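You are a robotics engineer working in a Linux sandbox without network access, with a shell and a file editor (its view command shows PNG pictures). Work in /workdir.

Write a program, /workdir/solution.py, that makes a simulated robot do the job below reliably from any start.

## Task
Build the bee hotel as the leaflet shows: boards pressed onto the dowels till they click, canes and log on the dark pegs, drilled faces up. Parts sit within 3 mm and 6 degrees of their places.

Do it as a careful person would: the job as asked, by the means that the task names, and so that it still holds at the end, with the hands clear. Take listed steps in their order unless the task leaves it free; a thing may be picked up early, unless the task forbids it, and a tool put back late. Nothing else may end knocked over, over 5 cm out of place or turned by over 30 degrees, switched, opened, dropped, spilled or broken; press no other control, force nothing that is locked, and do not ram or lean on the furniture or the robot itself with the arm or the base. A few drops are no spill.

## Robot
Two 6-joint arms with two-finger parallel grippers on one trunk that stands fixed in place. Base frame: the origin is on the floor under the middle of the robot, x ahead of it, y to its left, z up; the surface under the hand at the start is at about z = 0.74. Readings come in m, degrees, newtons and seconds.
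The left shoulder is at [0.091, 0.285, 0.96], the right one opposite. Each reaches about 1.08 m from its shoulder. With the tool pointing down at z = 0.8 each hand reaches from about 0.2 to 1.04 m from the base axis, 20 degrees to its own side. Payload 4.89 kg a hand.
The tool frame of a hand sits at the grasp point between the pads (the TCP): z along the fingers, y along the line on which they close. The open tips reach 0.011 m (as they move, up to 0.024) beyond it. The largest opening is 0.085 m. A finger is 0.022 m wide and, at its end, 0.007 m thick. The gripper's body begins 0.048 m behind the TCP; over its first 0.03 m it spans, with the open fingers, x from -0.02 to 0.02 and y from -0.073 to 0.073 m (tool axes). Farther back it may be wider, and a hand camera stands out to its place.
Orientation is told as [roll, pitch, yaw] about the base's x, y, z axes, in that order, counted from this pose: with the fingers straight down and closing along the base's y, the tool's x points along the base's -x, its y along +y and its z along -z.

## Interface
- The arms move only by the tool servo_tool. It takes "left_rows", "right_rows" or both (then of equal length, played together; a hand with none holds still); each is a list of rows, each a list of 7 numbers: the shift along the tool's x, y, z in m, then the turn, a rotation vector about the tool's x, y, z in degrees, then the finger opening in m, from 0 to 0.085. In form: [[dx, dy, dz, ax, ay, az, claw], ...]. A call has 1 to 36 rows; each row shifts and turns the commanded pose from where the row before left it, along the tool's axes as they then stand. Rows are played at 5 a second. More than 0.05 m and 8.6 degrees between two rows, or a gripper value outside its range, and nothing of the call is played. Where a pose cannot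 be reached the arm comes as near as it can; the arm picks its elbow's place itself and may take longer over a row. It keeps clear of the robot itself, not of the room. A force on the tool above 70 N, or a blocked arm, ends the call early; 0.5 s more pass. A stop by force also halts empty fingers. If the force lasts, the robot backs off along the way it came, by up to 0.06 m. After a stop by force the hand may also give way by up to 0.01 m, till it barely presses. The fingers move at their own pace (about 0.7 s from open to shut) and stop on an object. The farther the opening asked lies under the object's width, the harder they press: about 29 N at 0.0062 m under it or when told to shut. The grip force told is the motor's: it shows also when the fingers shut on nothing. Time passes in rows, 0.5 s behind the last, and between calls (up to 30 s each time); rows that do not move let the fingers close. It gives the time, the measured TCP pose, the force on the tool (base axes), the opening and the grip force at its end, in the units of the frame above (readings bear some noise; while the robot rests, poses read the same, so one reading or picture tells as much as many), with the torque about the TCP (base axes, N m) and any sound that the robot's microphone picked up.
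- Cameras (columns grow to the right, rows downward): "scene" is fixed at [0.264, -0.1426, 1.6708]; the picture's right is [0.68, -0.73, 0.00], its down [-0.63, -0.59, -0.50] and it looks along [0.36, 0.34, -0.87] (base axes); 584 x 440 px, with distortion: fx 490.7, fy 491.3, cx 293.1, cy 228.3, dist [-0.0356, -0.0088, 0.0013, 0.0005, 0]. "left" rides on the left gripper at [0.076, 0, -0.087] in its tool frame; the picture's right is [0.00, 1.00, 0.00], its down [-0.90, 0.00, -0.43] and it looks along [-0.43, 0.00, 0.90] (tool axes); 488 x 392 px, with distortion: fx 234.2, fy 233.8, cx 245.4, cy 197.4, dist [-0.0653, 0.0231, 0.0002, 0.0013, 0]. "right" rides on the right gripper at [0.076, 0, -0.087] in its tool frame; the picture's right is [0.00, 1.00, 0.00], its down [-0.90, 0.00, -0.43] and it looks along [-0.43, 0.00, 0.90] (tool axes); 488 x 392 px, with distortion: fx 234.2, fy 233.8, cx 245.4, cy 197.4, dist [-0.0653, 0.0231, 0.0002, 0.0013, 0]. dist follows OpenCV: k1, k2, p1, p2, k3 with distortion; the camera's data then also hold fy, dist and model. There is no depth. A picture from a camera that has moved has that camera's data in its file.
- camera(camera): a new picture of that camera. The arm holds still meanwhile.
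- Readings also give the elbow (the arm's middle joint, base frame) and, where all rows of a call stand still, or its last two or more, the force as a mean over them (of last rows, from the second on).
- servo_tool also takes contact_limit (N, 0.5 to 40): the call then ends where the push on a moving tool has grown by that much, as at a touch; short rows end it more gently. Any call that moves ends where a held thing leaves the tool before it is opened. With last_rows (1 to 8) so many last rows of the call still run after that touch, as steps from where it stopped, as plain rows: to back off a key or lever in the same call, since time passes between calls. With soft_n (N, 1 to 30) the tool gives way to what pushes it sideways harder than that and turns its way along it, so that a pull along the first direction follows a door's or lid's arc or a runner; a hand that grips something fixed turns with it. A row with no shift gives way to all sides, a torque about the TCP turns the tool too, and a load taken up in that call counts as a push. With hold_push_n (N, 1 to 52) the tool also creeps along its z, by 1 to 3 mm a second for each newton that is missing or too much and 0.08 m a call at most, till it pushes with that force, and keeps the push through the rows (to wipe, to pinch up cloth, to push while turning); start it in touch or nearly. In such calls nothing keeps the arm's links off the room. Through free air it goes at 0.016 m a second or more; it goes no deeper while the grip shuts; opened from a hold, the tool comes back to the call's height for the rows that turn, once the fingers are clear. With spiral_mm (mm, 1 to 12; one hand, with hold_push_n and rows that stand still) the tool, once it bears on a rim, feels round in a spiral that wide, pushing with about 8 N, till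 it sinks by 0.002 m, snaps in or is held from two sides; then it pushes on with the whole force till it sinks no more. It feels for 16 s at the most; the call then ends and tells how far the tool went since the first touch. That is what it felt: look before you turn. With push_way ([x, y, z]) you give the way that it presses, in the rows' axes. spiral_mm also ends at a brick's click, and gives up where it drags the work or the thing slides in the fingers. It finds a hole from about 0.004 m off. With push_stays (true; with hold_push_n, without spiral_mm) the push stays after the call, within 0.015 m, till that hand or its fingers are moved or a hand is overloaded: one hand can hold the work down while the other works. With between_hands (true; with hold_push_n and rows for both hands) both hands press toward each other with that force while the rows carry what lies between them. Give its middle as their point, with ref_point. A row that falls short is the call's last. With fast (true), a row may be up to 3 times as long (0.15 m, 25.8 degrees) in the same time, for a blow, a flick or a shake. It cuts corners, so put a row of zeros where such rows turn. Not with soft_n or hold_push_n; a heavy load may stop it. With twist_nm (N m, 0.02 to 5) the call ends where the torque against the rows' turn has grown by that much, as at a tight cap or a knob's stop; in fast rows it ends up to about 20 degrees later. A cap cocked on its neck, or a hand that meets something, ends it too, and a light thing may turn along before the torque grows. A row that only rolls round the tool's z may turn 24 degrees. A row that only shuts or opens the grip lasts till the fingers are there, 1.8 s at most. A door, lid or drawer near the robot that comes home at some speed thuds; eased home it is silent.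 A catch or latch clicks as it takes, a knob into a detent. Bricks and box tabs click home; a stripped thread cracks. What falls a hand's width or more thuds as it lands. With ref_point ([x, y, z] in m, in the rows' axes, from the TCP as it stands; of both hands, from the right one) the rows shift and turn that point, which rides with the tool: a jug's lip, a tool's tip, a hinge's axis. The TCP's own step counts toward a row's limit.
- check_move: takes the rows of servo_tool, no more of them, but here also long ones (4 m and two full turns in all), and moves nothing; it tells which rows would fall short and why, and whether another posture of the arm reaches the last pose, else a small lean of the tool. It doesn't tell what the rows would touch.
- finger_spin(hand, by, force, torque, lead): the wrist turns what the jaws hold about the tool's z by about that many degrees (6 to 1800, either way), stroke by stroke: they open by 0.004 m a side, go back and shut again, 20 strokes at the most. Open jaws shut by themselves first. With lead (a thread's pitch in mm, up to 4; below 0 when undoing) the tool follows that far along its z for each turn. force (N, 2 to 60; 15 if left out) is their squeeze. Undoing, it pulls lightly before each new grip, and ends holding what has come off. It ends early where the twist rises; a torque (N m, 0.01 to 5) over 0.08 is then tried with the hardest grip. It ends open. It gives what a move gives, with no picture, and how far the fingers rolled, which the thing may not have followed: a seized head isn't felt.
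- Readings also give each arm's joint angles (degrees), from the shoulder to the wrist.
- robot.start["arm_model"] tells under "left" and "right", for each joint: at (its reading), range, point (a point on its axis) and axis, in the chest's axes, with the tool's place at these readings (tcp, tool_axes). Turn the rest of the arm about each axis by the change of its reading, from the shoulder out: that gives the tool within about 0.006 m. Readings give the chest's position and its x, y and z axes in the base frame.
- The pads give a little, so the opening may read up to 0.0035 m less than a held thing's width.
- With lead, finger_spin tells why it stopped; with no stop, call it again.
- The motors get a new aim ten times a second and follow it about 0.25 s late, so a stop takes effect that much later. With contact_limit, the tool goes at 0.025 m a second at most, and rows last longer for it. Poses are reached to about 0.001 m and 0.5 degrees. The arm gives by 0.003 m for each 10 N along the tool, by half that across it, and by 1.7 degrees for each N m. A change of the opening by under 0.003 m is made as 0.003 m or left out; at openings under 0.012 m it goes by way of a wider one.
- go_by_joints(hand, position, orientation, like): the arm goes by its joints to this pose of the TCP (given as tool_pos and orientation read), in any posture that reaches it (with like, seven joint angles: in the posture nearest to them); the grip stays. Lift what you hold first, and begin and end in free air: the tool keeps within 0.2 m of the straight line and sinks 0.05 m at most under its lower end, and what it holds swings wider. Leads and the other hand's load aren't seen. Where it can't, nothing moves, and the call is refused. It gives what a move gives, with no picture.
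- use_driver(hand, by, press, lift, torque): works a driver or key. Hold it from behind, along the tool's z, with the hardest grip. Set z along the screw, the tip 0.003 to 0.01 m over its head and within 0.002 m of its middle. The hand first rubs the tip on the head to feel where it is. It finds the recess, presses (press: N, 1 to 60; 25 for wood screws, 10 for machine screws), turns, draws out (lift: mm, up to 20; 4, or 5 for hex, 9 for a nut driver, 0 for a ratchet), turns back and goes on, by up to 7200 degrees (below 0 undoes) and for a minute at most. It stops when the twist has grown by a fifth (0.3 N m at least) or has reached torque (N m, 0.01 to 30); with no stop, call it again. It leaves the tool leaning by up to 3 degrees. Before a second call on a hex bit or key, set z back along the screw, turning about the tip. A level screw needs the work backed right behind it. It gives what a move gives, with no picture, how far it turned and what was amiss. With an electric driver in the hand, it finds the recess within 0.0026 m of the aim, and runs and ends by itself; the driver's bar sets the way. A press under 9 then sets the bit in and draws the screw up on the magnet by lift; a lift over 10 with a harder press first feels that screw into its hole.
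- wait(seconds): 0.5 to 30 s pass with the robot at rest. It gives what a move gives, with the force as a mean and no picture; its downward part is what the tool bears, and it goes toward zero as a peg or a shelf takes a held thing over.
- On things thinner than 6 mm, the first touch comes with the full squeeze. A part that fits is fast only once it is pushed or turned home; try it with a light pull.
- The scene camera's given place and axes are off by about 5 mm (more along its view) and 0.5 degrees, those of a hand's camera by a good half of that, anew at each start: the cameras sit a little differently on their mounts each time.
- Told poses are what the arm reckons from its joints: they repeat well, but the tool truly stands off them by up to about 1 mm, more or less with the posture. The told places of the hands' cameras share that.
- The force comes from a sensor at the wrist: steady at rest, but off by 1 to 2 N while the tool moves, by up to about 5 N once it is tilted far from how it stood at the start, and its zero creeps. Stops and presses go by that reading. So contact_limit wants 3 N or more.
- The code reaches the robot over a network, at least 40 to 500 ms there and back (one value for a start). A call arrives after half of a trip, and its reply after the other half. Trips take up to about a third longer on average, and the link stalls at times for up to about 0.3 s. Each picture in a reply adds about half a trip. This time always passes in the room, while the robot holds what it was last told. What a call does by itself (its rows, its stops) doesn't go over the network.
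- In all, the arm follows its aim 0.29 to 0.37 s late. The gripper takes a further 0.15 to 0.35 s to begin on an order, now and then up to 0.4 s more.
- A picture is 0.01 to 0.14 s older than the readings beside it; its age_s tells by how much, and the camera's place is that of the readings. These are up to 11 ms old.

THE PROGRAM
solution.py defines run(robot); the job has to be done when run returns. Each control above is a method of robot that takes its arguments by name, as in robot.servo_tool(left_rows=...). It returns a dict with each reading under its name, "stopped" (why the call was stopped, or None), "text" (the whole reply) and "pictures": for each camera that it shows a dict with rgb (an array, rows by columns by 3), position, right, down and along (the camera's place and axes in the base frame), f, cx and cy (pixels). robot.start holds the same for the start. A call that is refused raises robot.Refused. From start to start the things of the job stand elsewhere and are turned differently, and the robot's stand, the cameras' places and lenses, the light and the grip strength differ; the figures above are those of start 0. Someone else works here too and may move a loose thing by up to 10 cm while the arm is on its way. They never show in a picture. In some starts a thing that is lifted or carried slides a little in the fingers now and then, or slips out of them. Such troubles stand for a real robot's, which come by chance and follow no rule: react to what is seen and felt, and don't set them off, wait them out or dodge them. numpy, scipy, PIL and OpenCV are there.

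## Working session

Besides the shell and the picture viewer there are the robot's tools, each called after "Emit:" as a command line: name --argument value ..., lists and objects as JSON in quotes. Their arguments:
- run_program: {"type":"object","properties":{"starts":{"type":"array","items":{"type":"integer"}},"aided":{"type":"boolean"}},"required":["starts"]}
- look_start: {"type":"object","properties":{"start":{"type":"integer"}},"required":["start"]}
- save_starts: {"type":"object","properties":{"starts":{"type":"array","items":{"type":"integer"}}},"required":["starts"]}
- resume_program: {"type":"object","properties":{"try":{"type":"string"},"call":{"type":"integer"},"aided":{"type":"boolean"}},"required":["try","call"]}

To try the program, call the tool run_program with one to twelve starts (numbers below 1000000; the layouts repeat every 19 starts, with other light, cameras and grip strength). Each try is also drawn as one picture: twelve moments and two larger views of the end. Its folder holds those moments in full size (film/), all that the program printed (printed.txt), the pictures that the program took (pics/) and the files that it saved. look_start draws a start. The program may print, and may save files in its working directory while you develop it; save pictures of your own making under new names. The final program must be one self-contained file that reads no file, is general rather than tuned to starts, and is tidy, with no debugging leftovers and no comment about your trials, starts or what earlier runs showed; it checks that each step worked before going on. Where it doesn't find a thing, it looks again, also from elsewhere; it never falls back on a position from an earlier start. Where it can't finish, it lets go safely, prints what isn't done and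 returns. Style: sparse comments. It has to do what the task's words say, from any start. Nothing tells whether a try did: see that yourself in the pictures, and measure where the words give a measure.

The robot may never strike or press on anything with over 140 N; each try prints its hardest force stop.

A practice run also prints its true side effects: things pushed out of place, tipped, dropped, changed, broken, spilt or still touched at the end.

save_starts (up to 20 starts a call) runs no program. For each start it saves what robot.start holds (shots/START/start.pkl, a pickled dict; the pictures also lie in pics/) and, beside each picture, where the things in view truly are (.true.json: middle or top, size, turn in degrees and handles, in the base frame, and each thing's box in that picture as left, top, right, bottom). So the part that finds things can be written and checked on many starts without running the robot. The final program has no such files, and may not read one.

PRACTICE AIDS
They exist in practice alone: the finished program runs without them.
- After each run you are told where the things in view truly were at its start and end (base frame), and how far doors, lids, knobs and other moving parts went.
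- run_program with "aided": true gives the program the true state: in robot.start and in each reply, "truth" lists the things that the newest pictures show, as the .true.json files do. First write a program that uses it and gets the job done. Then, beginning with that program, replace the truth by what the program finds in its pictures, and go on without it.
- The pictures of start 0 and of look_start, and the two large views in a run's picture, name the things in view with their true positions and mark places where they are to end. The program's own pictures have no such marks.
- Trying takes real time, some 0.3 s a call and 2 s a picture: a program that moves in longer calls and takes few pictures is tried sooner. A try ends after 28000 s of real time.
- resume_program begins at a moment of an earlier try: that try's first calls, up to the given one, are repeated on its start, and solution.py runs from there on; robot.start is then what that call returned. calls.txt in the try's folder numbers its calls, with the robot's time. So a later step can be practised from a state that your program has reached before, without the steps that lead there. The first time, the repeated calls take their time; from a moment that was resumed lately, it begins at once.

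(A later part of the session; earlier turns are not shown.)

View /workdir/tmp/m.png

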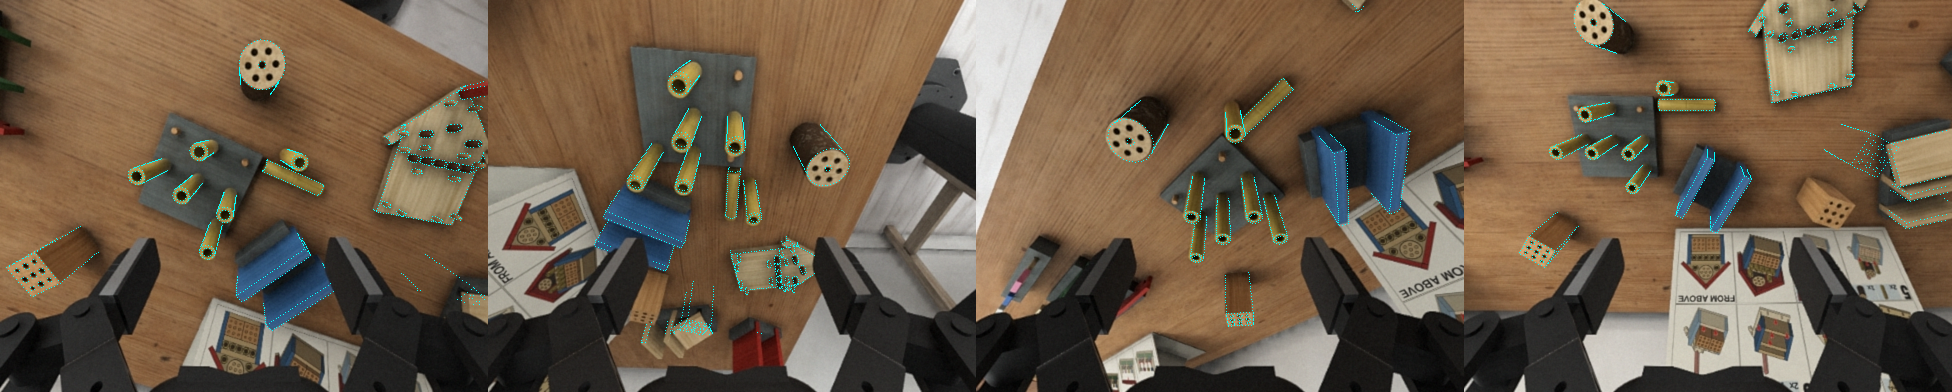

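```bash
cd /workdir && wc -l src/*.py dev.py && cat src/a_geom.py && cat src/b_view.py
```

```text
  407 src/a_geom.py
  171 src/b_view.py
  254 src/c_detect.py
  185 src/d_arm.py
  577 src/e_job.py
   76 dev.py
 1670 total
"""Builds the bee hotel in the leaflet's order, finding every part with the hand cameras."""
import collections
import copy
import functools
import itertools

import cv2
import numpy as np
from scipy.spatial.transform import Rotation

# ---------------------------------------------------------------- poses

MM = 0.001
TABLE = 0.74
UP = np.array([0.0, 0.0, 1.0])
DOWN = np.diag([-1.0, 1.0, -1.0])


def pose(p=(0, 0, 0), R=None):
    T = np.eye(4)
    T[:3, 3] = p
    if R is not None:
        T[:3, :3] = R
    return T


def turn(axes, degrees):
    return Rotation.from_euler(axes, degrees, degrees=True).as_matrix()


def flat(x, y, z, degrees=0.0):
    return pose((x, y, z), turn("z", degrees))


def nudge(v):
    return pose(v[:3], Rotation.from_rotvec(v[3:]).as_matrix())


def twist(T):
    return np.r_[T[:3, 3], Rotation.from_matrix(T[:3, :3]).as_rotvec()]


def inv(T):
    return pose(-T[:3, :3].T @ T[:3, 3], T[:3, :3].T)


def apply(T, P):
    return np.asarray(P, float) @ T[:3, :3].T + T[:3, 3]


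def shifted(T, v):
    return pose(v) @ T


def raised(T, dz):
    return shifted(T, dz * UP)


def unit(v):
    return v / np.maximum(np.linalg.norm(v, axis=-1, keepdims=True), 1e-12)


def heading(v):
    return np.degrees(np.arctan2(v[1], v[0]))


def wrap(degrees, period=360):
    return (degrees + period / 2) % period - period / 2


def angle(a, b):
    return np.degrees(np.arccos(np.clip(unit(a) @ unit(b), -1, 1)))


# ---------------------------------------------------------------- shapes


class Solid:
    """A prism over an anticlockwise outline; levels are (height, scale) pairs. Given in mm."""

    def __init__(self, outline, levels, smooth=False, axes=np.eye(3)):
        outline = np.asarray(outline, float)
        n, m, middle = len(outline), len(levels), outline.mean(0)
        rings = [np.c_[middle + (outline - middle) * k, np.full(n, z)] for z, k in levels]
        V = np.concatenate(rings) * MM
        i = np.arange(n)
        j = (i + 1) % n
        sides = [unit(np.cross(V[k * n + j] - V[k * n + i], V[k * n + n + i] - V[k * n + i])) for k in range(m - 1)]
        normals = np.r_[np.concatenate(sides), [-UP, UP]]
        self.depths = (normals * np.r_[V[:-n], V[[0, -1]]]).sum(1)
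        self.normals, self.corners = normals @ axes.T, V @ axes.T
        foot, top = np.full(n, len(normals) - 2), np.full(n, len(normals) - 1)
        edges = []
        for k in range(m):
            below, above = (k * n - n + i if k else foot), (k * n + i if k < m - 1 else top)
            edges.append(np.c_[k * n + i, k * n + j, below, above, np.full(n, 0 < k < m - 1)])
            if k < m - 1:
                edges.append(np.c_[k * n + j, k * n + n + j, k * n + i, k * n + j, np.full(n, smooth)])
        self.edges = np.concatenate(edges)
        self.middle = self.corners.mean(0)
        self.radius = np.linalg.norm(self.corners - self.middle, axis=1).max()

    def moved(self, T):
        new = copy.copy(self)
        new.normals, new.corners, new.middle = self.normals @ T[:3, :3].T, apply(T, self.corners), apply(T, self.middle)
        new.depths = self.depths + new.normals @ T[:3, 3]
        return new

    def hit(self, eye, rays, grow):
        """How far along each ray from the eye the solid begins; inf where it is missed."""
        out = np.full(len(rays), np.inf)
        along = (rays @ (self.middle - eye) / (rays * rays).sum(1)).clip(0)
        miss = np.linalg.norm(eye + rays * along[:, None] - self.middle, axis=1)
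        near = np.flatnonzero(miss < self.radius + 2 * abs(grow))
        if len(near):
            slope = rays[near] @ self.normals.T
            slope[np.abs(slope) < 1e-12] = 1e-12
            t = (self.depths + grow - self.normals @ eye) / slope
            enter, leave = np.where(slope < 0, t, 0).max(1).clip(0), np.where(slope > 0, t, np.inf).min(1)
            out[near] = np.where(enter < leave, enter, np.inf)
        return out


class Shape:
    """Solids, and drilled holes that show only as outlines."""

    def __init__(self, solids, holes=()):
        self.solids, self.holes = list(solids), list(holes)
        ends, planes, soft = [], [], []
        for solid in self.solids + self.holes:
            e = solid.edges
            if solid in self.holes:
                e = e[e[:, 3] == len(solid.normals) - 1][:, [0, 1, 3, 3, 4]]
            ends.append(solid.corners[e[:, :2]])
            planes.append(np.c_[solid.normals, solid.depths][e[:, 2:4]])
            soft.append(e[:, 4] > 0)
        self.ends, self.planes, self.soft = map(np.concatenate, (ends, planes, soft))
        self.corners = np.concatenate([s.corners for s in self.solids])
        self.middle = (self.corners.min(0) + self.corners.max(0)) / 2
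        self.radius = np.linalg.norm(self.corners - self.middle, axis=1).max()
        self.wire = self.along(np.ones(len(self.ends), bool), 4 * MM)[0]

    def joined(self, other, T):
        return Shape(self.solids + [s.moved(T) for s in other.solids], self.holes + [s.moved(T) for s in other.holes])

    def along(self, chosen, step):
        a, d = self.ends[chosen, 0], self.ends[chosen, 1] - self.ends[chosen, 0]
        length = np.linalg.norm(d, axis=1)
        end = np.cumsum(length)
        s = np.arange(step / 2, length.sum(), step)
        k = np.searchsorted(end, s).clip(0, len(end) - 1)
        return a[k] + d[k] * (1 - (end[k] - s) / length[k])[:, None], unit(d[k])

    def outline(self, eye, step):
        """Points and directions along the edges that face the eye."""
        front = self.planes[..., :3] @ eye > self.planes[..., 3]
        return self.along(np.where(self.soft, front[:, 0] ^ front[:, 1], front.any(1)), step)

    def hit(self, eye, rays, grow=0.0):
        return np.min([s.hit(eye, rays, grow) for s in self.solids], axis=0)

    def distances(self, P):
        return np.min([(P @ s.normals.T - s.depths).max(1) for s in self.solids], axis=0)


def gap(a, Ta, b, Tb, enough=0.03):
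    """About the least distance between two shapes, up to enough; below 0 where they overlap."""
    T = inv(Ta) @ Tb
    least = enough
    for one, other, into in ((a, b, T), (b, a, inv(T))):
        P = apply(into, other.wire)
        P = P[np.linalg.norm(P - one.middle, axis=1) < one.radius + enough]
        if not len(P):
            break
        least = min(least, one.distances(P).min())
    return least


def box(lx, ly, z0, z1, x=0, y=0, degrees=0):
    outline = np.array([[-1, -1], [1, -1], [1, 1], [-1, 1]]) * [lx / 2, ly / 2]
    return Solid(outline @ turn("z", degrees)[:2, :2].T + [x, y], [(z0, 1), (z1, 1)])


def rod(diameter, levels, x=0, y=0, n=12):
    a = np.arange(n) * 2 * np.pi / n
    r = diameter / 2 / np.cos(np.pi / n) ** 0.6
    return Solid(np.c_[x + r * np.cos(a), y + r * np.sin(a)], levels, smooth=True)


def hole(diameter, x=0, y=0):
    return rod(diameter, [(84.9, 1), (85.1, 1)], x, y)


def tip(opening):
    """How far the finger tips reach beyond the TCP."""
    return 0.024 - 0.057 * (1 - np.sqrt(1 - ((opening / 2 - 0.006) / 0.057) ** 2))


@functools.lru_cache(None)
def gripper(opening_mm, whole=False):
    h, t = opening_mm / 2, tip(opening_mm * MM) / MM
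    across = np.array([[0, 0, 1.0], [1, 0, 0], [0, 1, 0]])
    profiles = [
        ([(h, t - 41), (h + 7, t - 41), (h + 7, t), (h, t)], 11),
        ([(h + 7, t - 45), (h + 14, t - 45), (h + 14, t - 7), (h + 7, t - 7)], 8),
        ([(h, t - 56), (h + 36, t - 56), (h + 33, t - 47), (h + 16, t - 40), (h, t - 40)], 14),
        ([(7, -100), (76, -100), (76, -78), (h + 36, t - 54), (h, t - 54), (7, -82)], 18),
    ]
    solids = [Solid(p, [(-w, 1), (w, 1)], axes=turn("z", a) @ across) for p, w in profiles for a in (0, 180)]
    solids.append(Solid([(-45, -100), (45, -100), (28, -54), (16, -48), (-16, -48), (-28, -54)], [(-22, 1), (22, 1)], axes=across))
    if whole:
        solids += [rod(90, [(-290, 1), (-85, 1)]), box(55, 40, -120, -72, x=73), box(28, 50, -130, -75, x=-42)]
    return Shape(solids)


# ---------------------------------------------------------------- the kit

SIZE = {
    "cane": (18, 18, 85),
    "log": (44, 44, 85),
    "block": (47, 47, 85),
    "cross": (95, 12, 70),
    "side": (104, 12, 70),
    "roof": (100, 12, 100),
}
ROUND = ("cane", "log")
DOWEL_SPAN = {"cross": 28, "side": 38, "roof": 33}
PLATE = 0.012
PIN = 0.016


Step = collections.namedtuple("Step", "kind place depth along aside slant")


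def part(kind, x, y, degrees=0, depth=28, along=0, aside=(0, 0), slant=0):
    """A place on the back board (mm, y toward the ridge), the grip for it, and the detour round its neighbours.

    With slant the part goes in leaning by that many degrees, which leaves a finger room beside its neighbours.
    """
    return Step(kind, flat(x * MM, y * MM, 0, degrees), depth, along, np.r_[aside, 0] * MM, slant)


STEPS = (
    [part("cane", x, -8.5, aside=(3, 0)) for x in (-38, -19, 0, 19, 38)]
    + [part("cross", 0, -8.5 + 15.8 * s, depth=15, aside=(0, 3 * s), slant=-14 * s) for s in (-1, 1)]
    + [part("cross", 0, -84.5)]
    + [part("side", 54 * s, -38.5, 90, along=-14, aside=(3 * s, 0)) for s in (-1, 1)]
    + [part("block", 23.75 * s, -54.5, 45 - 45 * s, depth=20, aside=(3, 0)) for s in (-1, 1)]
    + [part("log", 0, 38.3, 90)]
    + [part("cane", 33.45 * s, 24.4, -28 * s, depth=18, aside=(2 * s, 2)) for s in (-1, 1)]
    + [part("roof", 39.95 * s, 42.5, -45 * s, depth=17, aside=(4 * s, 0)) for s in (-1, 1)]
)


def make_shapes():
    tall = [(0, 1), (85, 1)]
    grid = itertools.product((-1, 0, 1), repeat=2)
    shapes = {kind: Shape([box(*SIZE[kind][:2], 0, SIZE[kind][2])]) for kind in DOWEL_SPAN}
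    shapes["cane"] = Shape([rod(17, tall, n=16)], [hole(10.6)])
    shapes["log"] = Shape([rod(42.5, tall, n=24)], [hole(6.5)])
    shapes["block"] = Shape([box(47, 47, 0, 85)], [hole(6 if i * j else 8, 14 * i, 14 * j) for i, j in grid])
    eave = [(60, 14), (71.1, 2.9), (79.6, 11.4), (60, 31)]
    plate = [(60, -90.5), (60, 31), (0, 91), (-60, 31), (-60, -90.5)]
    solids = [box(12, 12, 0, 100, 0, 82.5, 45)]
    solids += [Solid(p, [(-12, 1), (0, 1)]) for p in (plate, eave, [(-x, y) for x, y in eave[::-1]])]
    for kind, T, *_ in STEPS:
        if kind in ROUND:
            solids.append(rod(9.7, [(0, 1), (12, 1), (16, 0.5)], *T[:2, 3] / MM))
        elif kind in DOWEL_SPAN:
            for s in (-1, 1):
                x, y, _ = apply(T, (s * DOWEL_SPAN[kind] * MM, 0, 0)) / MM
                solids.append(rod(6, [(0, 1), (12, 1), (14.5, 0.6)], x, y, 8))
    shapes["back"] = Shape(solids)
    shapes["rack"] = Shape([box(72, 60, -8, 18)])
    shapes["stand"] = Shape([box(48, 48, -12, 0), rod(8, [(0, 1), (16, 1)])])
    return shapes


SHAPES = make_shapes()


class Thing:
    """A part at a pose; what lies under floor is hidden."""

    def __init__(self, kind, T, floor=TABLE, shape=None):
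        self.kind, self.T, self.floor, self.shape = kind, T, floor, shape or SHAPES[kind]

    @property
    def middle(self):
        return apply(self.T, self.shape.middle)

    @property
    def core(self):
        return apply(self.T, 0.7 * self.shape.wire + 0.3 * self.shape.middle)

    @property
    def upright(self):
        return self.T[2, 2] > 0.9

    def gap(self, other):
        return gap(self.shape, self.T, other.shape, other.T)

    def distances(self, P):
        return self.shape.distances(apply(inv(self.T), P))

    def possible(self, others):
        """Whether it lies on the table or on something low, and not inside one of the others."""
        P = self.core
        return TABLE - 2 * MM < P[:, 2].min() < TABLE + 0.13 and all(np.mean(o.distances(P) < 0) < 0.2 for o in others)


def lowest(shape, T):
    return apply(T, shape.corners)[:, 2].min()


def on_table(kind, R):
    T = pose(R=R) @ pose(-SHAPES[kind].middle)
    return raised(T, TABLE - lowest(SHAPES[kind], T))


def laid(thing):
    """The thing's pose with a face level where it nearly is, and on the table where it nearly is."""
    R = thing.T[:3, :3]
    if thing.kind in ROUND:
        R = R @ turn("z", heading(R[2]))
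    k = np.argmax(np.abs(R[2]))
    axis = R[:, k] * np.sign(R[2, k])
    if angle(axis, UP) < 3:
        R = Rotation.from_rotvec(np.cross(axis, UP)).as_matrix() @ R
    T = pose(thing.middle, R) @ pose(-thing.shape.middle)
    height = lowest(thing.shape, T) - TABLE
    return raised(T, -height) if height < 3 * MM else T


def apart(shape, A, B):
    return np.linalg.norm(apply(A, shape.corners) - apply(B, shape.corners), axis=1).max()


def turns(kind):
    """The turns about its own upright that leave a part the same."""
    return [flat(0, 0, 0, a) for a in range(0, 360, 15 if kind in ROUND else 90 if kind == "block" else 180)]


def flips(kind):
    """The turns that leave a part's outline the same, but may bring another face to the bottom."""
    middle = pose(SHAPES[kind].middle)
    return [middle @ pose(R=turn("y", a)) @ inv(middle) for a in range(0, 360, 90 if kind == "roof" else 180)]


def marks(kind):
    """Points on the drilled face: where it is dark with holes, and where it is plain."""
    if kind in DOWEL_SPAN:
        return [np.array([(s * (DOWEL_SPAN[kind] + x), 0, 0) for s in (-1, 1) for x in xs]) * MM for xs in ((-1, 1), (-8, 8))]
    if kind == "block":
        return [np.array([(x, y, 85) for x in xs for y in xs]) * MM for xs in ((-14, 0, 14), (-7, 7))]
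    return [np.array([turn("z", a) @ (r, 0, 85) for a in range(0, 360, 20)]) * MM for r in (12.5, 18.5)]


# ---------------------------------------------------------------- grips: the tool's pose in the frame of a part

WRIST = (0, 0, -0.242)
WRIST_FLOOR = 0.905
REGRIP = 6


def hold(kind, depth, along=0, lean=0):
    """A grip by the top, closing along the part's y. Given in mm."""
    _, width, height = SIZE[kind]
    return pose((along * MM, 0, (height - depth) * MM), turn("y", lean) @ DOWN) @ pose((0, 0, -tip(width * MM)))


def breadth(kind, grip):
    return SIZE[kind][np.argmax(np.abs(grip[:3, 1]))]


def over_table(T, width):
    """Whether the hand keeps off the table, shut on that width (mm) and opened from it."""
    corners = np.concatenate([gripper(w, True).corners for w in (width, min(width + 18, 85))])
    return (apply(T, corners)[:, 2] > TABLE + np.where(corners[:, 2] < -0.04, 8, 0.8) * MM).all()


def stance(kind, grip):
    """How a part in that grip is best put down, and at what cost: upright, else one regrip from it, else two."""
    options = [(np.inf, None)]
    for regrips, axis, degrees in ((0, "y", 0), (1, "y", 90), (1, "y", -90), (2, "y", 180), (2, "x", 90), (2, "x", -90)):
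        T = on_table(kind, turn(axis, degrees))
        lean = angle((T @ grip)[:3, 2], -UP)
        if apply(T @ grip, WRIST)[2] > WRIST_FLOOR + 3 * MM and over_table(T @ grip, breadth(kind, grip)):
            options.append((REGRIP * regrips + (lean / 40) ** 2, T))
    return min(options, key=lambda o: o[0])


@functools.lru_cache(None)
def all_grips(kind):
    """Grips all round a part that allow to put it down, each with its cost."""
    shape, found = SHAPES[kind], []
    for roll in (0, 90, -90) if SIZE[kind][2] < 75 else (0,):
        frame = pose(shape.middle, turn("x", roll))
        length, width, height = np.round(np.abs(frame[:3, :3].T @ SIZE[kind])).astype(int)
        palm = Shape([box(36, width - 2, -45, -22)])
        spots = [(0, 14 - e / 2, e / 2 - 14, 7 - e / 4, e / 4 - 7) if e > 50 else (0,) for e in (length, height)]
        for x, z, degrees, beyond in itertools.product(*spots, range(0, 360, 15), (12, 5, 0, -2) if width > 12 else (12, 0)):
            grip = frame @ pose((x * MM, 0, z * MM), turn("y", degrees)) @ pose((0, 0, beyond * MM - tip(width * MM)))
            if gap(palm, grip, shape, np.eye(4), MM) > 0:
                found.append((grip, stance(kind, grip)[0] + (12 - beyond) / 10 + np.hypot(x, z) / 100))
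    return [(grip, cost) for grip, cost in found if np.isfinite(cost)]


# ---------------------------------------------------------------- pictures

MOUNT = pose((0.076, 0, -0.087), turn("zy", [90, -25.42]))
GAMMA = 1.6


class View:
    """A hand camera's picture, with that hand's pose and shape and the correction of the camera's mount."""

    def __init__(self, picture, tool, hand, fix):
        self.tool, self.hand, self.fix = tool, hand, fix
        self.focal = np.array([picture["f"], picture.get("fy", picture["f"])])
        self.centre = np.array([picture["cx"], picture["cy"]])
        self.dist = np.array(picture.get("dist", np.zeros(5)), float)
        self.rgb = np.asarray(picture["rgb"], np.float32)[..., :3]
        self.size = np.array(self.rgb.shape[1::-1])

    @property
    def T(self):
        return self.tool @ MOUNT @ self.fix

    def project(self, P):
        T = self.T
        c = (P - T[:3, 3]) @ T[:3, :3]
        depth = np.maximum(c[..., 2], 1e-3)
        x, y = c[..., 0] / depth, c[..., 1] / depth
        r = np.minimum(x * x + y * y, 4)
        k1, k2, p1, p2, k3 = self.dist
        g = 1 + r * (k1 + r * (k2 + r * k3))
        uv = [x * g + 2 * p1 * x * y + p2 * (r + 2 * x * x), y * g + p1 * (r + 2 * y * y) + 2 * p2 * x * y]
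        return np.stack(uv, -1) * self.focal + self.centre

    def sees(self, P, blockers=(), grow=0.5 * MM):
        """Which points are in the picture, and not behind the hand or a blocker."""
        uv = self.project(P)
        seen = ((uv > 3) & (uv < self.size - 4)).all(1)
        eye = self.T[:3, 3]
        for shape, T, by in [(self.hand, self.tool, 0.5 * MM)] + [(s, T, grow) for s, T in blockers]:
            if seen.any():
                seen[seen] = shape.hit(apply(inv(T), eye), (P[seen] - eye) @ T[:3, :3], by) > 1
        return seen

    def cover(self, shape, T):
        """A mask of where a shape lies in the picture."""
        mask = np.zeros(self.rgb.shape[:2], np.uint8)
        for solid in shape.solids:
            P = solid.corners[solid.edges[:, :2]]
            P = apply(T, (P[:, :1] + np.linspace(0, 1, 12)[:, None] * (P[:, 1:] - P[:, :1])).reshape(-1, 3))
            P = P[apply(inv(self.T), P)[:, 2] > 0.02]
            if len(P):
                cv2.fillConvexPoly(mask, cv2.convexHull(self.project(P).astype(np.int32)), 1)
        return mask

    def edges(self, shape, T, blockers, floor, pixels=2.5):
        """The shape's visible edges as points and directions in its own frame."""
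        eye = apply(inv(T), self.T[:3, 3])
        P, D = shape.outline(eye, pixels * np.linalg.norm(eye - shape.middle) / self.focal[0])
        W = apply(T, P)
        keep = (W[:, 2] > floor + 2 * MM) & self.sees(W, blockers)
        if keep.any():
            keep[keep] = shape.hit(eye, P[keep] - eye, -0.2 * MM) > 1
        return P[keep], D[keep]

    def match(self, W, directions, reach):
        """Looks across each edge point for a step in colour: normals, places along them, strengths, weights."""
        uv = self.project(W)
        tangent = self.project(W + 1e-4 * directions) - uv
        stretch = np.linalg.norm(tangent, axis=1) * np.linalg.norm(W - self.T[:3, 3], axis=1) / (1e-4 * self.focal[0])
        tangent = unit(tangent)
        normal = tangent[:, ::-1] * [1, -1]
        offsets = np.arange(-reach - 1.5, reach + 1.6, 0.5)
        line = uv[:, None] + offsets[:, None] * normal[:, None]
        profile = sum(sample(self.rgb, line + k * tangent[:, None], cv2.INTER_CUBIC) for k in (-1, 0, 1)).clip(0) / 3
        contrast, g = (np.linalg.norm(p[:, 4:] - p[:, :-4] + p[:, 3:-1] - p[:, 1:-3], axis=2) for p in (profile, profile**GAMMA))
        contrast = (contrast / np.sqrt(profile[:, 2:-2].sum(2) + 40))[:, 1:-1] * (g[:, 1:-1] > g[:, :-2]) * (g[:, 1:-1] >= g[:, 2:])
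        offsets = offsets[3:-3]
        k = np.argmax(contrast * np.exp(-((offsets / reach) ** 2)), 1)
        i = np.arange(len(k))
        a, b, c = g[i, k], g[i, k + 1], g[i, k + 2]
        offset = offsets[k] + 0.25 * np.clip((a - c) / np.minimum(a - 2 * b + c, -1e-6), -1, 1)
        return normal, (uv * normal).sum(1) + offset, np.clip((contrast[i, k] - 0.4) / 1.2, 0, 1), stretch.clip(0, 1)

    def errors(self, W, normal, target):
        """Pixel errors across the edges, and their gradients by the points."""
        here = (self.project(W) * normal).sum(1)
        gradient = np.stack([(self.project(W + d) * normal).sum(1) - here for d in np.eye(3) * 1e-5], 1) / 1e-5
        return here - target, gradient


def sample(image, uv, mode=cv2.INTER_LINEAR):
    uv = uv.astype(np.float32)
    return cv2.remap(image, uv[..., 0], uv[..., 1], mode, borderMode=cv2.BORDER_REPLICATE)


def freedom(mm, degrees):
    return np.r_[np.array(mm) * MM, np.radians(degrees)]


RESTING = freedom((30, 30, 0.5), (0.1, 0.1, 20))
TUMBLED = freedom((10, 10, 10), (10, 10, 10))
HELD = freedom((1.5, 0.3, 3), (1.5, 1.5, 0.3))
SEATED = freedom((1.5, 1.5, 1), (2, 2, 1))
CAMERA = freedom((3, 3, 3), (0.4, 0.4, 0.4))


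def levers(W, gradient, frame):
    return np.c_[gradient @ frame[:3, :3], np.cross(W - frame[:3, 3], gradient) @ frame[:3, :3]]


def fit(thing, views, others=(), free=RESTING, frame=None, reaches=(6, 4, 2.5, 1.5), calibrate=False):
    """Moves the thing's outline onto the edges in the views: its pose, and the share of edges that agree.

    free is the expected error along and about the axes of frame. With calibrate, the views' common
    camera correction is refined in place as well.
    """
    frame = pose(thing.middle) if frame is None else frame
    others = [o for o in others if o is not thing]
    spread = np.r_[free, CAMERA if calibrate else np.full(6, 1e-9)]
    if thing.kind in ROUND and abs(thing.T[:3, 2] @ frame[:3, 2]) > 0.9:
        spread[5] = 1e-9
    v = np.r_[np.zeros(6), twist(views[0].fix) if calibrate else np.zeros(6)]
    T, share = thing.T, 0.0
    for reach in reaches:
        found = []
        for view in views:
            P, D = view.edges(thing.shape, T, [(o.shape, o.T) for o in others], thing.floor)
            if len(P):
                found.append((view, P, *view.match(apply(T, P), D @ T[:3, :3].T, reach)))
        if sum(len(f[1]) for f in found) < 12:
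            return thing.T, 0.0
        normals, strength, length = (np.concatenate([f[k] for f in found]) for k in (2, 4, 5))
        for _ in range(4):
            errors, rows = [], []
            for view, P, normal, target, *_ in found:
                W = apply(T, P)
                error, gradient = view.errors(W, normal, target)
                errors.append(error)
                rows.append(np.c_[levers(W, gradient, frame), -levers(W, gradient, view.T)])
            error, J = np.concatenate(errors), np.concatenate(rows) * spread
            weight = strength * length / (1 + (error / (0.3 * reach)) ** 2) / (0.5 * reach) ** 2
            v -= spread * np.linalg.solve(J.T * weight @ J + np.eye(12), J.T @ (weight * error) + v / spread)
            T = frame @ nudge(v[:6]) @ inv(frame) @ thing.T
            if calibrate:
                views[0].fix[:] = nudge(v[6:])
        weights = length[:, None] * normals**2
        share = float(np.mean(strength * (np.abs(error) < 0.9) @ weights / (weights.sum(0) + 1e-9)))
    return T, share


def refit(thing, views, others=()):
    """The best fit of a resting thing from several starts round its pose."""
    fits = []
    for x, y in itertools.product((0, -3, 3), repeat=2):
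        start = Thing(thing.kind, shifted(thing.T, (x * MM, y * MM, 0)), thing.floor, thing.shape)
        fits.append(fit(start, views, [o for o in others if o is not thing]))
        if fits[-1][1] > 0.8:
            break
    return max(fits, key=lambda f: f[1])


def settle(thing, views, others):
    """The best fit of a thing that may lie in any attitude, from several starts round its pose."""
    rng, best = np.random.default_rng(0), (thing.T, 0.0)
    for k in range(6):
        frame = best[0] @ pose(thing.shape.middle) @ nudge(rng.normal(0, 0.4 * TUMBLED) * (k > 0))
        start = Thing(thing.kind, frame @ pose(-thing.shape.middle))
        best = max(best, fit(start, views, others, TUMBLED, frame, (8, 6, 4, 3, 2)), key=lambda f: f[1])
        if best[1] > 0.85:
            break
    return best
```

```bash
cd /workdir && cat src/c_detect.py
```

```text
# ---------------------------------------------------------------- finding things

CELL = 1.5 * MM
BENCH = np.array([[0.42, -0.42], [1.14, 0.8]])
TONES = np.array([[0, 1, 0], [1, -1, 0], [0, -1, 1]], np.float32).T

# Brightness, redness and blueness against the table's, as logarithms: of the parts' tops and of their flanks.
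TOPS = {
    "cross": (0.55, -0.19, 0.13),
    "log": (0.62, -0.18, 0.13),
    "block": (0.47, -0.06, 0.01),
    "side": (0.17, -0.78, 0.72),
    "roof": (-0.69, 0.76, 0.21),
    "cane": (0.4, -0.16, -0.22),
}
FLANKS = {
    "cross": (0.45, -0.14, 0.06),
    "log": (-0.5, -0.07, 0.09),
    "block": (0.4, -0.02, -0.07),
    "side": (-0.1, -0.77, 0.7),
    "roof": (-0.72, 0.82, 0.19),
    "cane": (0.25, -0.12, -0.35),
}

# The height of each kind's foot where it is laid out, and the height up to which its rack hides it.
STORED = {"cane": (0.752, 0.752), "log": (TABLE, TABLE), "block": (TABLE, TABLE)}
STORED.update({kind: (0.748, 0.772) for kind in DOWEL_SPAN})


def grid(area, z, cell):
    x, y = np.mgrid[area[0, 0]:area[1, 0]:cell, area[0, 1]:area[1, 1]:cell]
    return np.stack([x, y, np.full(x.shape, z)], -1)


@functools.lru_cache(16)
def tones(view):
    """The picture in colours relative to the table's, and a mask of what the hand leaves free."""
    P = grid(BENCH + [[0.1], [-0.12]], TABLE, 0.01).reshape(-1, 3)
    image = np.log(view.rgb + 4) @ TONES
    seen = sample(cv2.blur(image, (3, 3)), view.project(P[view.sees(P)])[None])[0]
    table = seen[np.argsort(seen[:, 1] - seen[:, 2])[len(seen) * 4 // 5]]
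    for _ in range(3):
        table = np.median(seen[np.abs(seen - table)[:, 1:].max(1) < 0.12], 0)
    mask = np.float32(1 - view.cover(view.hand, view.tool))
    return image - table, cv2.erode(mask, np.ones((7, 7)), borderValue=0)


def likeness(image, colour):
    spread = np.array([0.4, 0.07, 0.07]) + np.array([0, 0.25, 0.25]) * np.hypot(*colour[1:])
    return np.exp(-0.5 * (((image - colour) / spread) ** 2).sum(-1)).astype(np.float32)


def level(view, area, z):
    """The view's tones laid onto a level plane, and how well it sees each cell."""
    P = grid(area, z, CELL)
    image, mask = tones(view)
    uv = view.project(P).astype(np.float32)
    nearness = (0.35 / np.linalg.norm(P - view.T[:3, 3], axis=2)).astype(np.float32)
    return sample(image, uv), cv2.remap(mask, uv, None, cv2.INTER_NEAREST) * nearness**3


def evidence(views, area, z, colour):
    """Maps over a level plane, as means of the views: edge directions at doubled angles, and likeness in colour."""
    total, weights = 0, 0.1
    for view in views:
        image, weight = level(view, area, z)
        gx, gy = (cv2.Sobel(image, -1, *d) * [1, 2, 2] / 8 for d in ((0, 1), (1, 0)))
        xx, xy, yy = (gx * gx).sum(2), (gx * gy).sum(2), (gy * gy).sum(2)
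        scale = xx + yy + 0.07**2
        total = total + weight * np.stack([(xx - yy) / scale, 2 * xy / scale, likeness(image, colour)])
        weights = weights + weight
    return [cv2.GaussianBlur(m.astype(np.float32), (0, 0), 0.7) for m in total / weights]


def candidates(thing, colour, views, area, count):
    """The poses, moved and turned on the level, whose outline from above fits the views best.

    The colour is that of the top of the thing's first solid.
    """
    shape, first = thing.shape, thing.shape.solids[0]
    rest = shifted(thing.T, -apply(thing.T, first.middle) * [1, 1, 0])
    eye = apply(inv(rest), 50 * UP)
    P, D = shape.outline(eye, MM)
    on = np.flatnonzero((shape.hit(eye, P - eye, -0.2 * MM) > 1) & (np.abs(D @ rest[2, :3]) < 0.1))
    on = on[:: len(on) // (60 if len(shape.solids) == 1 else 120) + 1]
    P, D = apply(rest, P[on]), D[on] @ rest[:3, :3].T
    across, heights = 2 * np.arctan2(D[:, 0], -D[:, 1]), np.round(P[:, 2] / MM)
    levels = [(heights == z, evidence(views, area, z * MM, colour)) for z in set(heights) if np.mean(heights == z) > 0.1]
    z = apply(rest, first.corners)[:, 2].max()
    face = grid(np.array([[-1, -1], [1, 1]]) * first.radius, z - 3 * MM, CELL).reshape(-1, 3)
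    face = face[np.isfinite(first.hit(eye, apply(inv(rest), face) - eye, -MM))]
    face = face[np.random.default_rng(0).permutation(len(face))[:40]]
    like = evidence(views, area, z, colour)[2]
    cells = np.flatnonzero(cv2.blur(like, (9, 9)) > 0.12)

    def around(image, cells, offsets):
        return image.take(cells[:, None] + np.round(offsets[:, :2] / CELL).astype(int) @ [image.shape[1], 1], mode="wrap")

    span = 360 if thing.kind == "back" else 360 // len(turns(thing.kind)) if thing.upright else 180
    best, angles = np.zeros_like(like), np.zeros_like(like)
    for degrees in np.arange(0, span, 2 if thing.kind == "back" else 4):
        R, double = turn("z", degrees), across + 2 * np.radians(degrees)
        filled = around(like, cells, face @ R.T).mean(1)
        good = np.flatnonzero(filled > min(np.sort(filled)[-6000:].min(initial=1), 1 if thing.kind == "back" else 0.15))
        at, edges = cells[good], 0
        for on, (cos, sin, _) in levels:
            edges += around(cos, at, P[on] @ R.T) @ np.cos(double[on]) + around(sin, at, P[on] @ R.T) @ np.sin(double[on])
        score = filled[good] * edges / sum(on.sum() for on, _ in levels)
        better = score > best.flat[at]
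        best.flat[at[better]], angles.flat[at[better]] = score[better], degrees
    peaks = np.argwhere((best == cv2.dilate(best, np.ones((25, 25)))) & (best > 0.02))
    peaks = sorted(map(tuple, peaks), key=lambda p: -best[p])[:count]
    return [(float(best[p]), flat(*(area[0] + np.array(p) * CELL), 0, angles[p]) @ rest) for p in peaks]


def detect(kind, count, views, known):
    """Up to count things of a kind that stand as they are laid out, apart from the known ones."""
    foot, floor = STORED[kind]
    rated = []
    for score, T in candidates(Thing(kind, pose(foot * UP)), TOPS[kind], views, BENCH, count + 3):
        thing = Thing(kind, T, floor)
        thing.T, share = fit(thing, views, known, reaches=(4, 3, 2))
        note("candidate", kind, show(thing.T), score, share)  #dev
        if share > 0.55 and score * share > 0.06:
            rated.append((score * share, thing))
    found = []
    for _, thing in sorted(rated, key=lambda r: -r[0]):
        if len(found) < count and all(thing.gap(o) > -2 * MM for o in found + known):
            found.append(thing)
    return found


def tumbled(kind, views, known, area, count):
    """Rough poses, in any attitude, at which the part covers most of its colour in the views."""
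    shape, rng = SHAPES[kind], np.random.default_rng(len(known))
    solid, corners = shape.solids[0], shape.corners - shape.middle
    skin = rng.uniform(corners.min(0), corners.max(0), (20000, 3))
    depths = (skin + shape.middle) @ solid.normals.T - solid.depths
    on = np.flatnonzero(np.abs(depths.max(1) + MM) < 0.5 * MM)[:240]
    skin, normals = np.float32(skin[on]), np.float32(solid.normals[depths[on].argmax(1)])
    gains = []
    for view in views:
        image, mask = tones(view)
        like = likeness(cv2.GaussianBlur(image, (0, 0), 1), FLANKS[kind])
        like -= 0.4 + 0.7 / 255 * cv2.medianBlur(np.uint8(255 * like), 151)
        gain = mask * np.where(sum(view.cover(t.shape, t.T) for t in known), 0.15 * like, like)
        lens = np.array([[view.focal[0], 0, view.centre[0]], [0, view.focal[1], view.centre[1]], [0, 0, 1]])
        gains.append((cv2.undistort(gain, lens, view.dist), np.float32(lens @ view.T[:3, :3].T), view.T[:3, 3]))

    def rate(p, R):
        p[:, 2] = np.maximum(p[:, 2], TABLE - (R[:, 2] @ corners.T).min(1))
        total = 0
        for gain, matrix, eye in gains:
            x, y, z = np.float32(matrix @ R).transpose(1, 0, 2) @ skin.T + np.float32(matrix @ (p - eye).T)[..., None]
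            facing = (np.float32(unit(eye - p)[:, None] @ R)[:, 0] @ normals.T).clip(0)
            z = z.clip(0.01)
            total = total + (facing * cv2.remap(gain, x / z, y / z, cv2.INTER_LINEAR)).mean(1)
        return total

    pool = []
    for _ in range(int(np.prod(area[1] - area[0]) * 80) + 1):
        p = rng.uniform((*area[0], TABLE - 0.02), (*area[1], TABLE + 0.08), (3000, 3))
        R = Rotation.random(len(p), rng).as_matrix()
        pool.append((rate(p, R), p, R))
    best, p, R = map(np.concatenate, zip(*pool))
    for size, number in zip(np.geomspace(1, 0.05, 150), np.geomspace(2000, 100, 150)):
        keep = np.argsort(-best)[: int(number)]
        best, p, R = best[keep], p[keep], R[keep]
        q = p + rng.normal(0, 0.012 * size, p.shape)
        S = Rotation.from_rotvec(rng.normal(0, 0.3 * size, p.shape)).as_matrix() @ R
        score = rate(q, S)
        better = score > best
        best[better], p[better], R[better] = score[better], q[better], S[better]
    found = []
    for k in np.argsort(-best):
        T = pose(p[k], R[k]) @ pose(-shape.middle)
        if len(found) < count and all(shape.distances(apply(inv(F) @ T, shape.corners)).max() > 7 * MM for F in found):
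            found.append(T)
    return found if best.max() > 0.004 * len(views) else []


def tint(thing, views, others):
    """How much of what the views show of the thing has its hue."""
    P, blockers = thing.core, [(o.shape, o.T) for o in others]
    seen = [sample(tones(view)[0], view.project(P)[None])[0][view.sees(P, blockers)] for view in views]
    seen = np.concatenate(seen + [np.zeros((1, 3))])
    seen[:, 0] = (seen[:, 0] + 2 * FLANKS[thing.kind][0]) / 3
    return likeness(seen, FLANKS[thing.kind]).mean()


def strays(kind, views, known, area):
    """Where a stray part may be, the likeliest first, each with the share of its edges that agree.

    It is sought by its colour in any attitude, and by its outline where it stands or lies flat.
    """
    poses = tumbled(kind, views, known, area, 3)
    for (degrees, colours), height in itertools.product(((0, TOPS), (90, FLANKS)), (0, 0.025)):
        resting = Thing(kind, raised(on_table(kind, turn("x", degrees)), height))
        poses += [T for _, T in candidates(resting, colours[kind], views, area, 15) if Thing(kind, T).possible(known)][:2]
    found = []
    for T, share in sorted((settle(Thing(kind, T), views, known) for T in poses), key=lambda f: -f[1]):
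        thing = Thing(kind, T)
        if thing.possible(known) and tint(thing, views, known) > 0.45:
            found.append((thing, share))
    return found


def drilled(thing, views, others):
    """How plainly the views show holes where the thing's pose has them: below 0 for a plain face, 0 for an unseen one."""
    dark, plain = (apply(thing.T, P) for P in marks(thing.kind))
    normal = thing.T[:3, 2] * (-1 if thing.kind in DOWEL_SPAN else 1)
    blockers, verdict = [(o.shape, o.T) for o in others], 0
    for view in views:
        sight = view.T[:3, 3] - dark.mean(0)
        clarity = normal @ sight / (sight @ sight)
        seen = [P[view.sees(P, blockers) & (P[:, 2] > TABLE + 2 * MM)] for P in (dark, plain)]
        if clarity > 0.8 and min(map(len, seen)) > 1:
            a, b = (sample(tones(view)[0], view.project(P)[None])[0, :, 0].mean() for P in seen)
            verdict += (clarity - 0.8) * np.clip(b - a - 0.2, -0.2, 0.4)
    return verdict


class Bench:
    """Maps of the table top: how far each cell is from anything but bare wood, and how high the leaflet rises."""

    def __init__(self, views):
        bare, white, seen = 0, 0, 0.05
        for view in views:
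            image, weight = level(view, BENCH, TABLE)
            bright, red, blue = cv2.split(cv2.blur(image, (5, 5)))
            bare = bare + weight * ((np.hypot(red, blue) < 0.11) & (np.abs(bright) < 0.6))
            white = white + weight * ((bright > 0.2) & (red > -0.65) & (blue > 0.22))
            seen = seen + weight
        free = cv2.medianBlur(np.uint8(bare > 0.4 * seen), 19)
        self.rooms = CELL * (cv2.distanceTransform(free, cv2.DIST_L2, 5) - cv2.distanceTransform(1 - free, cv2.DIST_L2, 5))
        self.cells = grid(BENCH, TABLE, CELL)
        table = self.cells[self.rooms > 0.02]
        self.front, self.end = table[:, 0].min() - 0.02, table[:, 1].max() + 0.02
        paper = (cv2.blur(np.float32(white / seen), (21, 21)) > 0.3) & (self.cells[..., 0] > self.front + 0.2)
        paper = cv2.dilate(np.uint8(np.maximum.accumulate(paper)), np.ones((1, 15)))
        self.heights = np.minimum(2.1 * CELL * np.cumsum(paper, 0), 0.28)

    def at(self, values, P):
        return values[tuple(((P[:, :2] - BENCH[0]) / CELL).astype(int).clip(0, np.array(values.shape) - 1).T)]

    def room(self, P):
        return self.at(self.rooms, P)

    def clears(self, P, margin):
        """Whether points keep that far off the leaflet and off the wall at the table's left end."""
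        wall = self.end + 0.08 if self.end < BENCH[1, 1] - 0.005 else np.inf
        return (P[:, 2] > TABLE + self.at(self.heights, P + (margin, 0, 0))).all() and P[:, 1].max() < wall - margin
```

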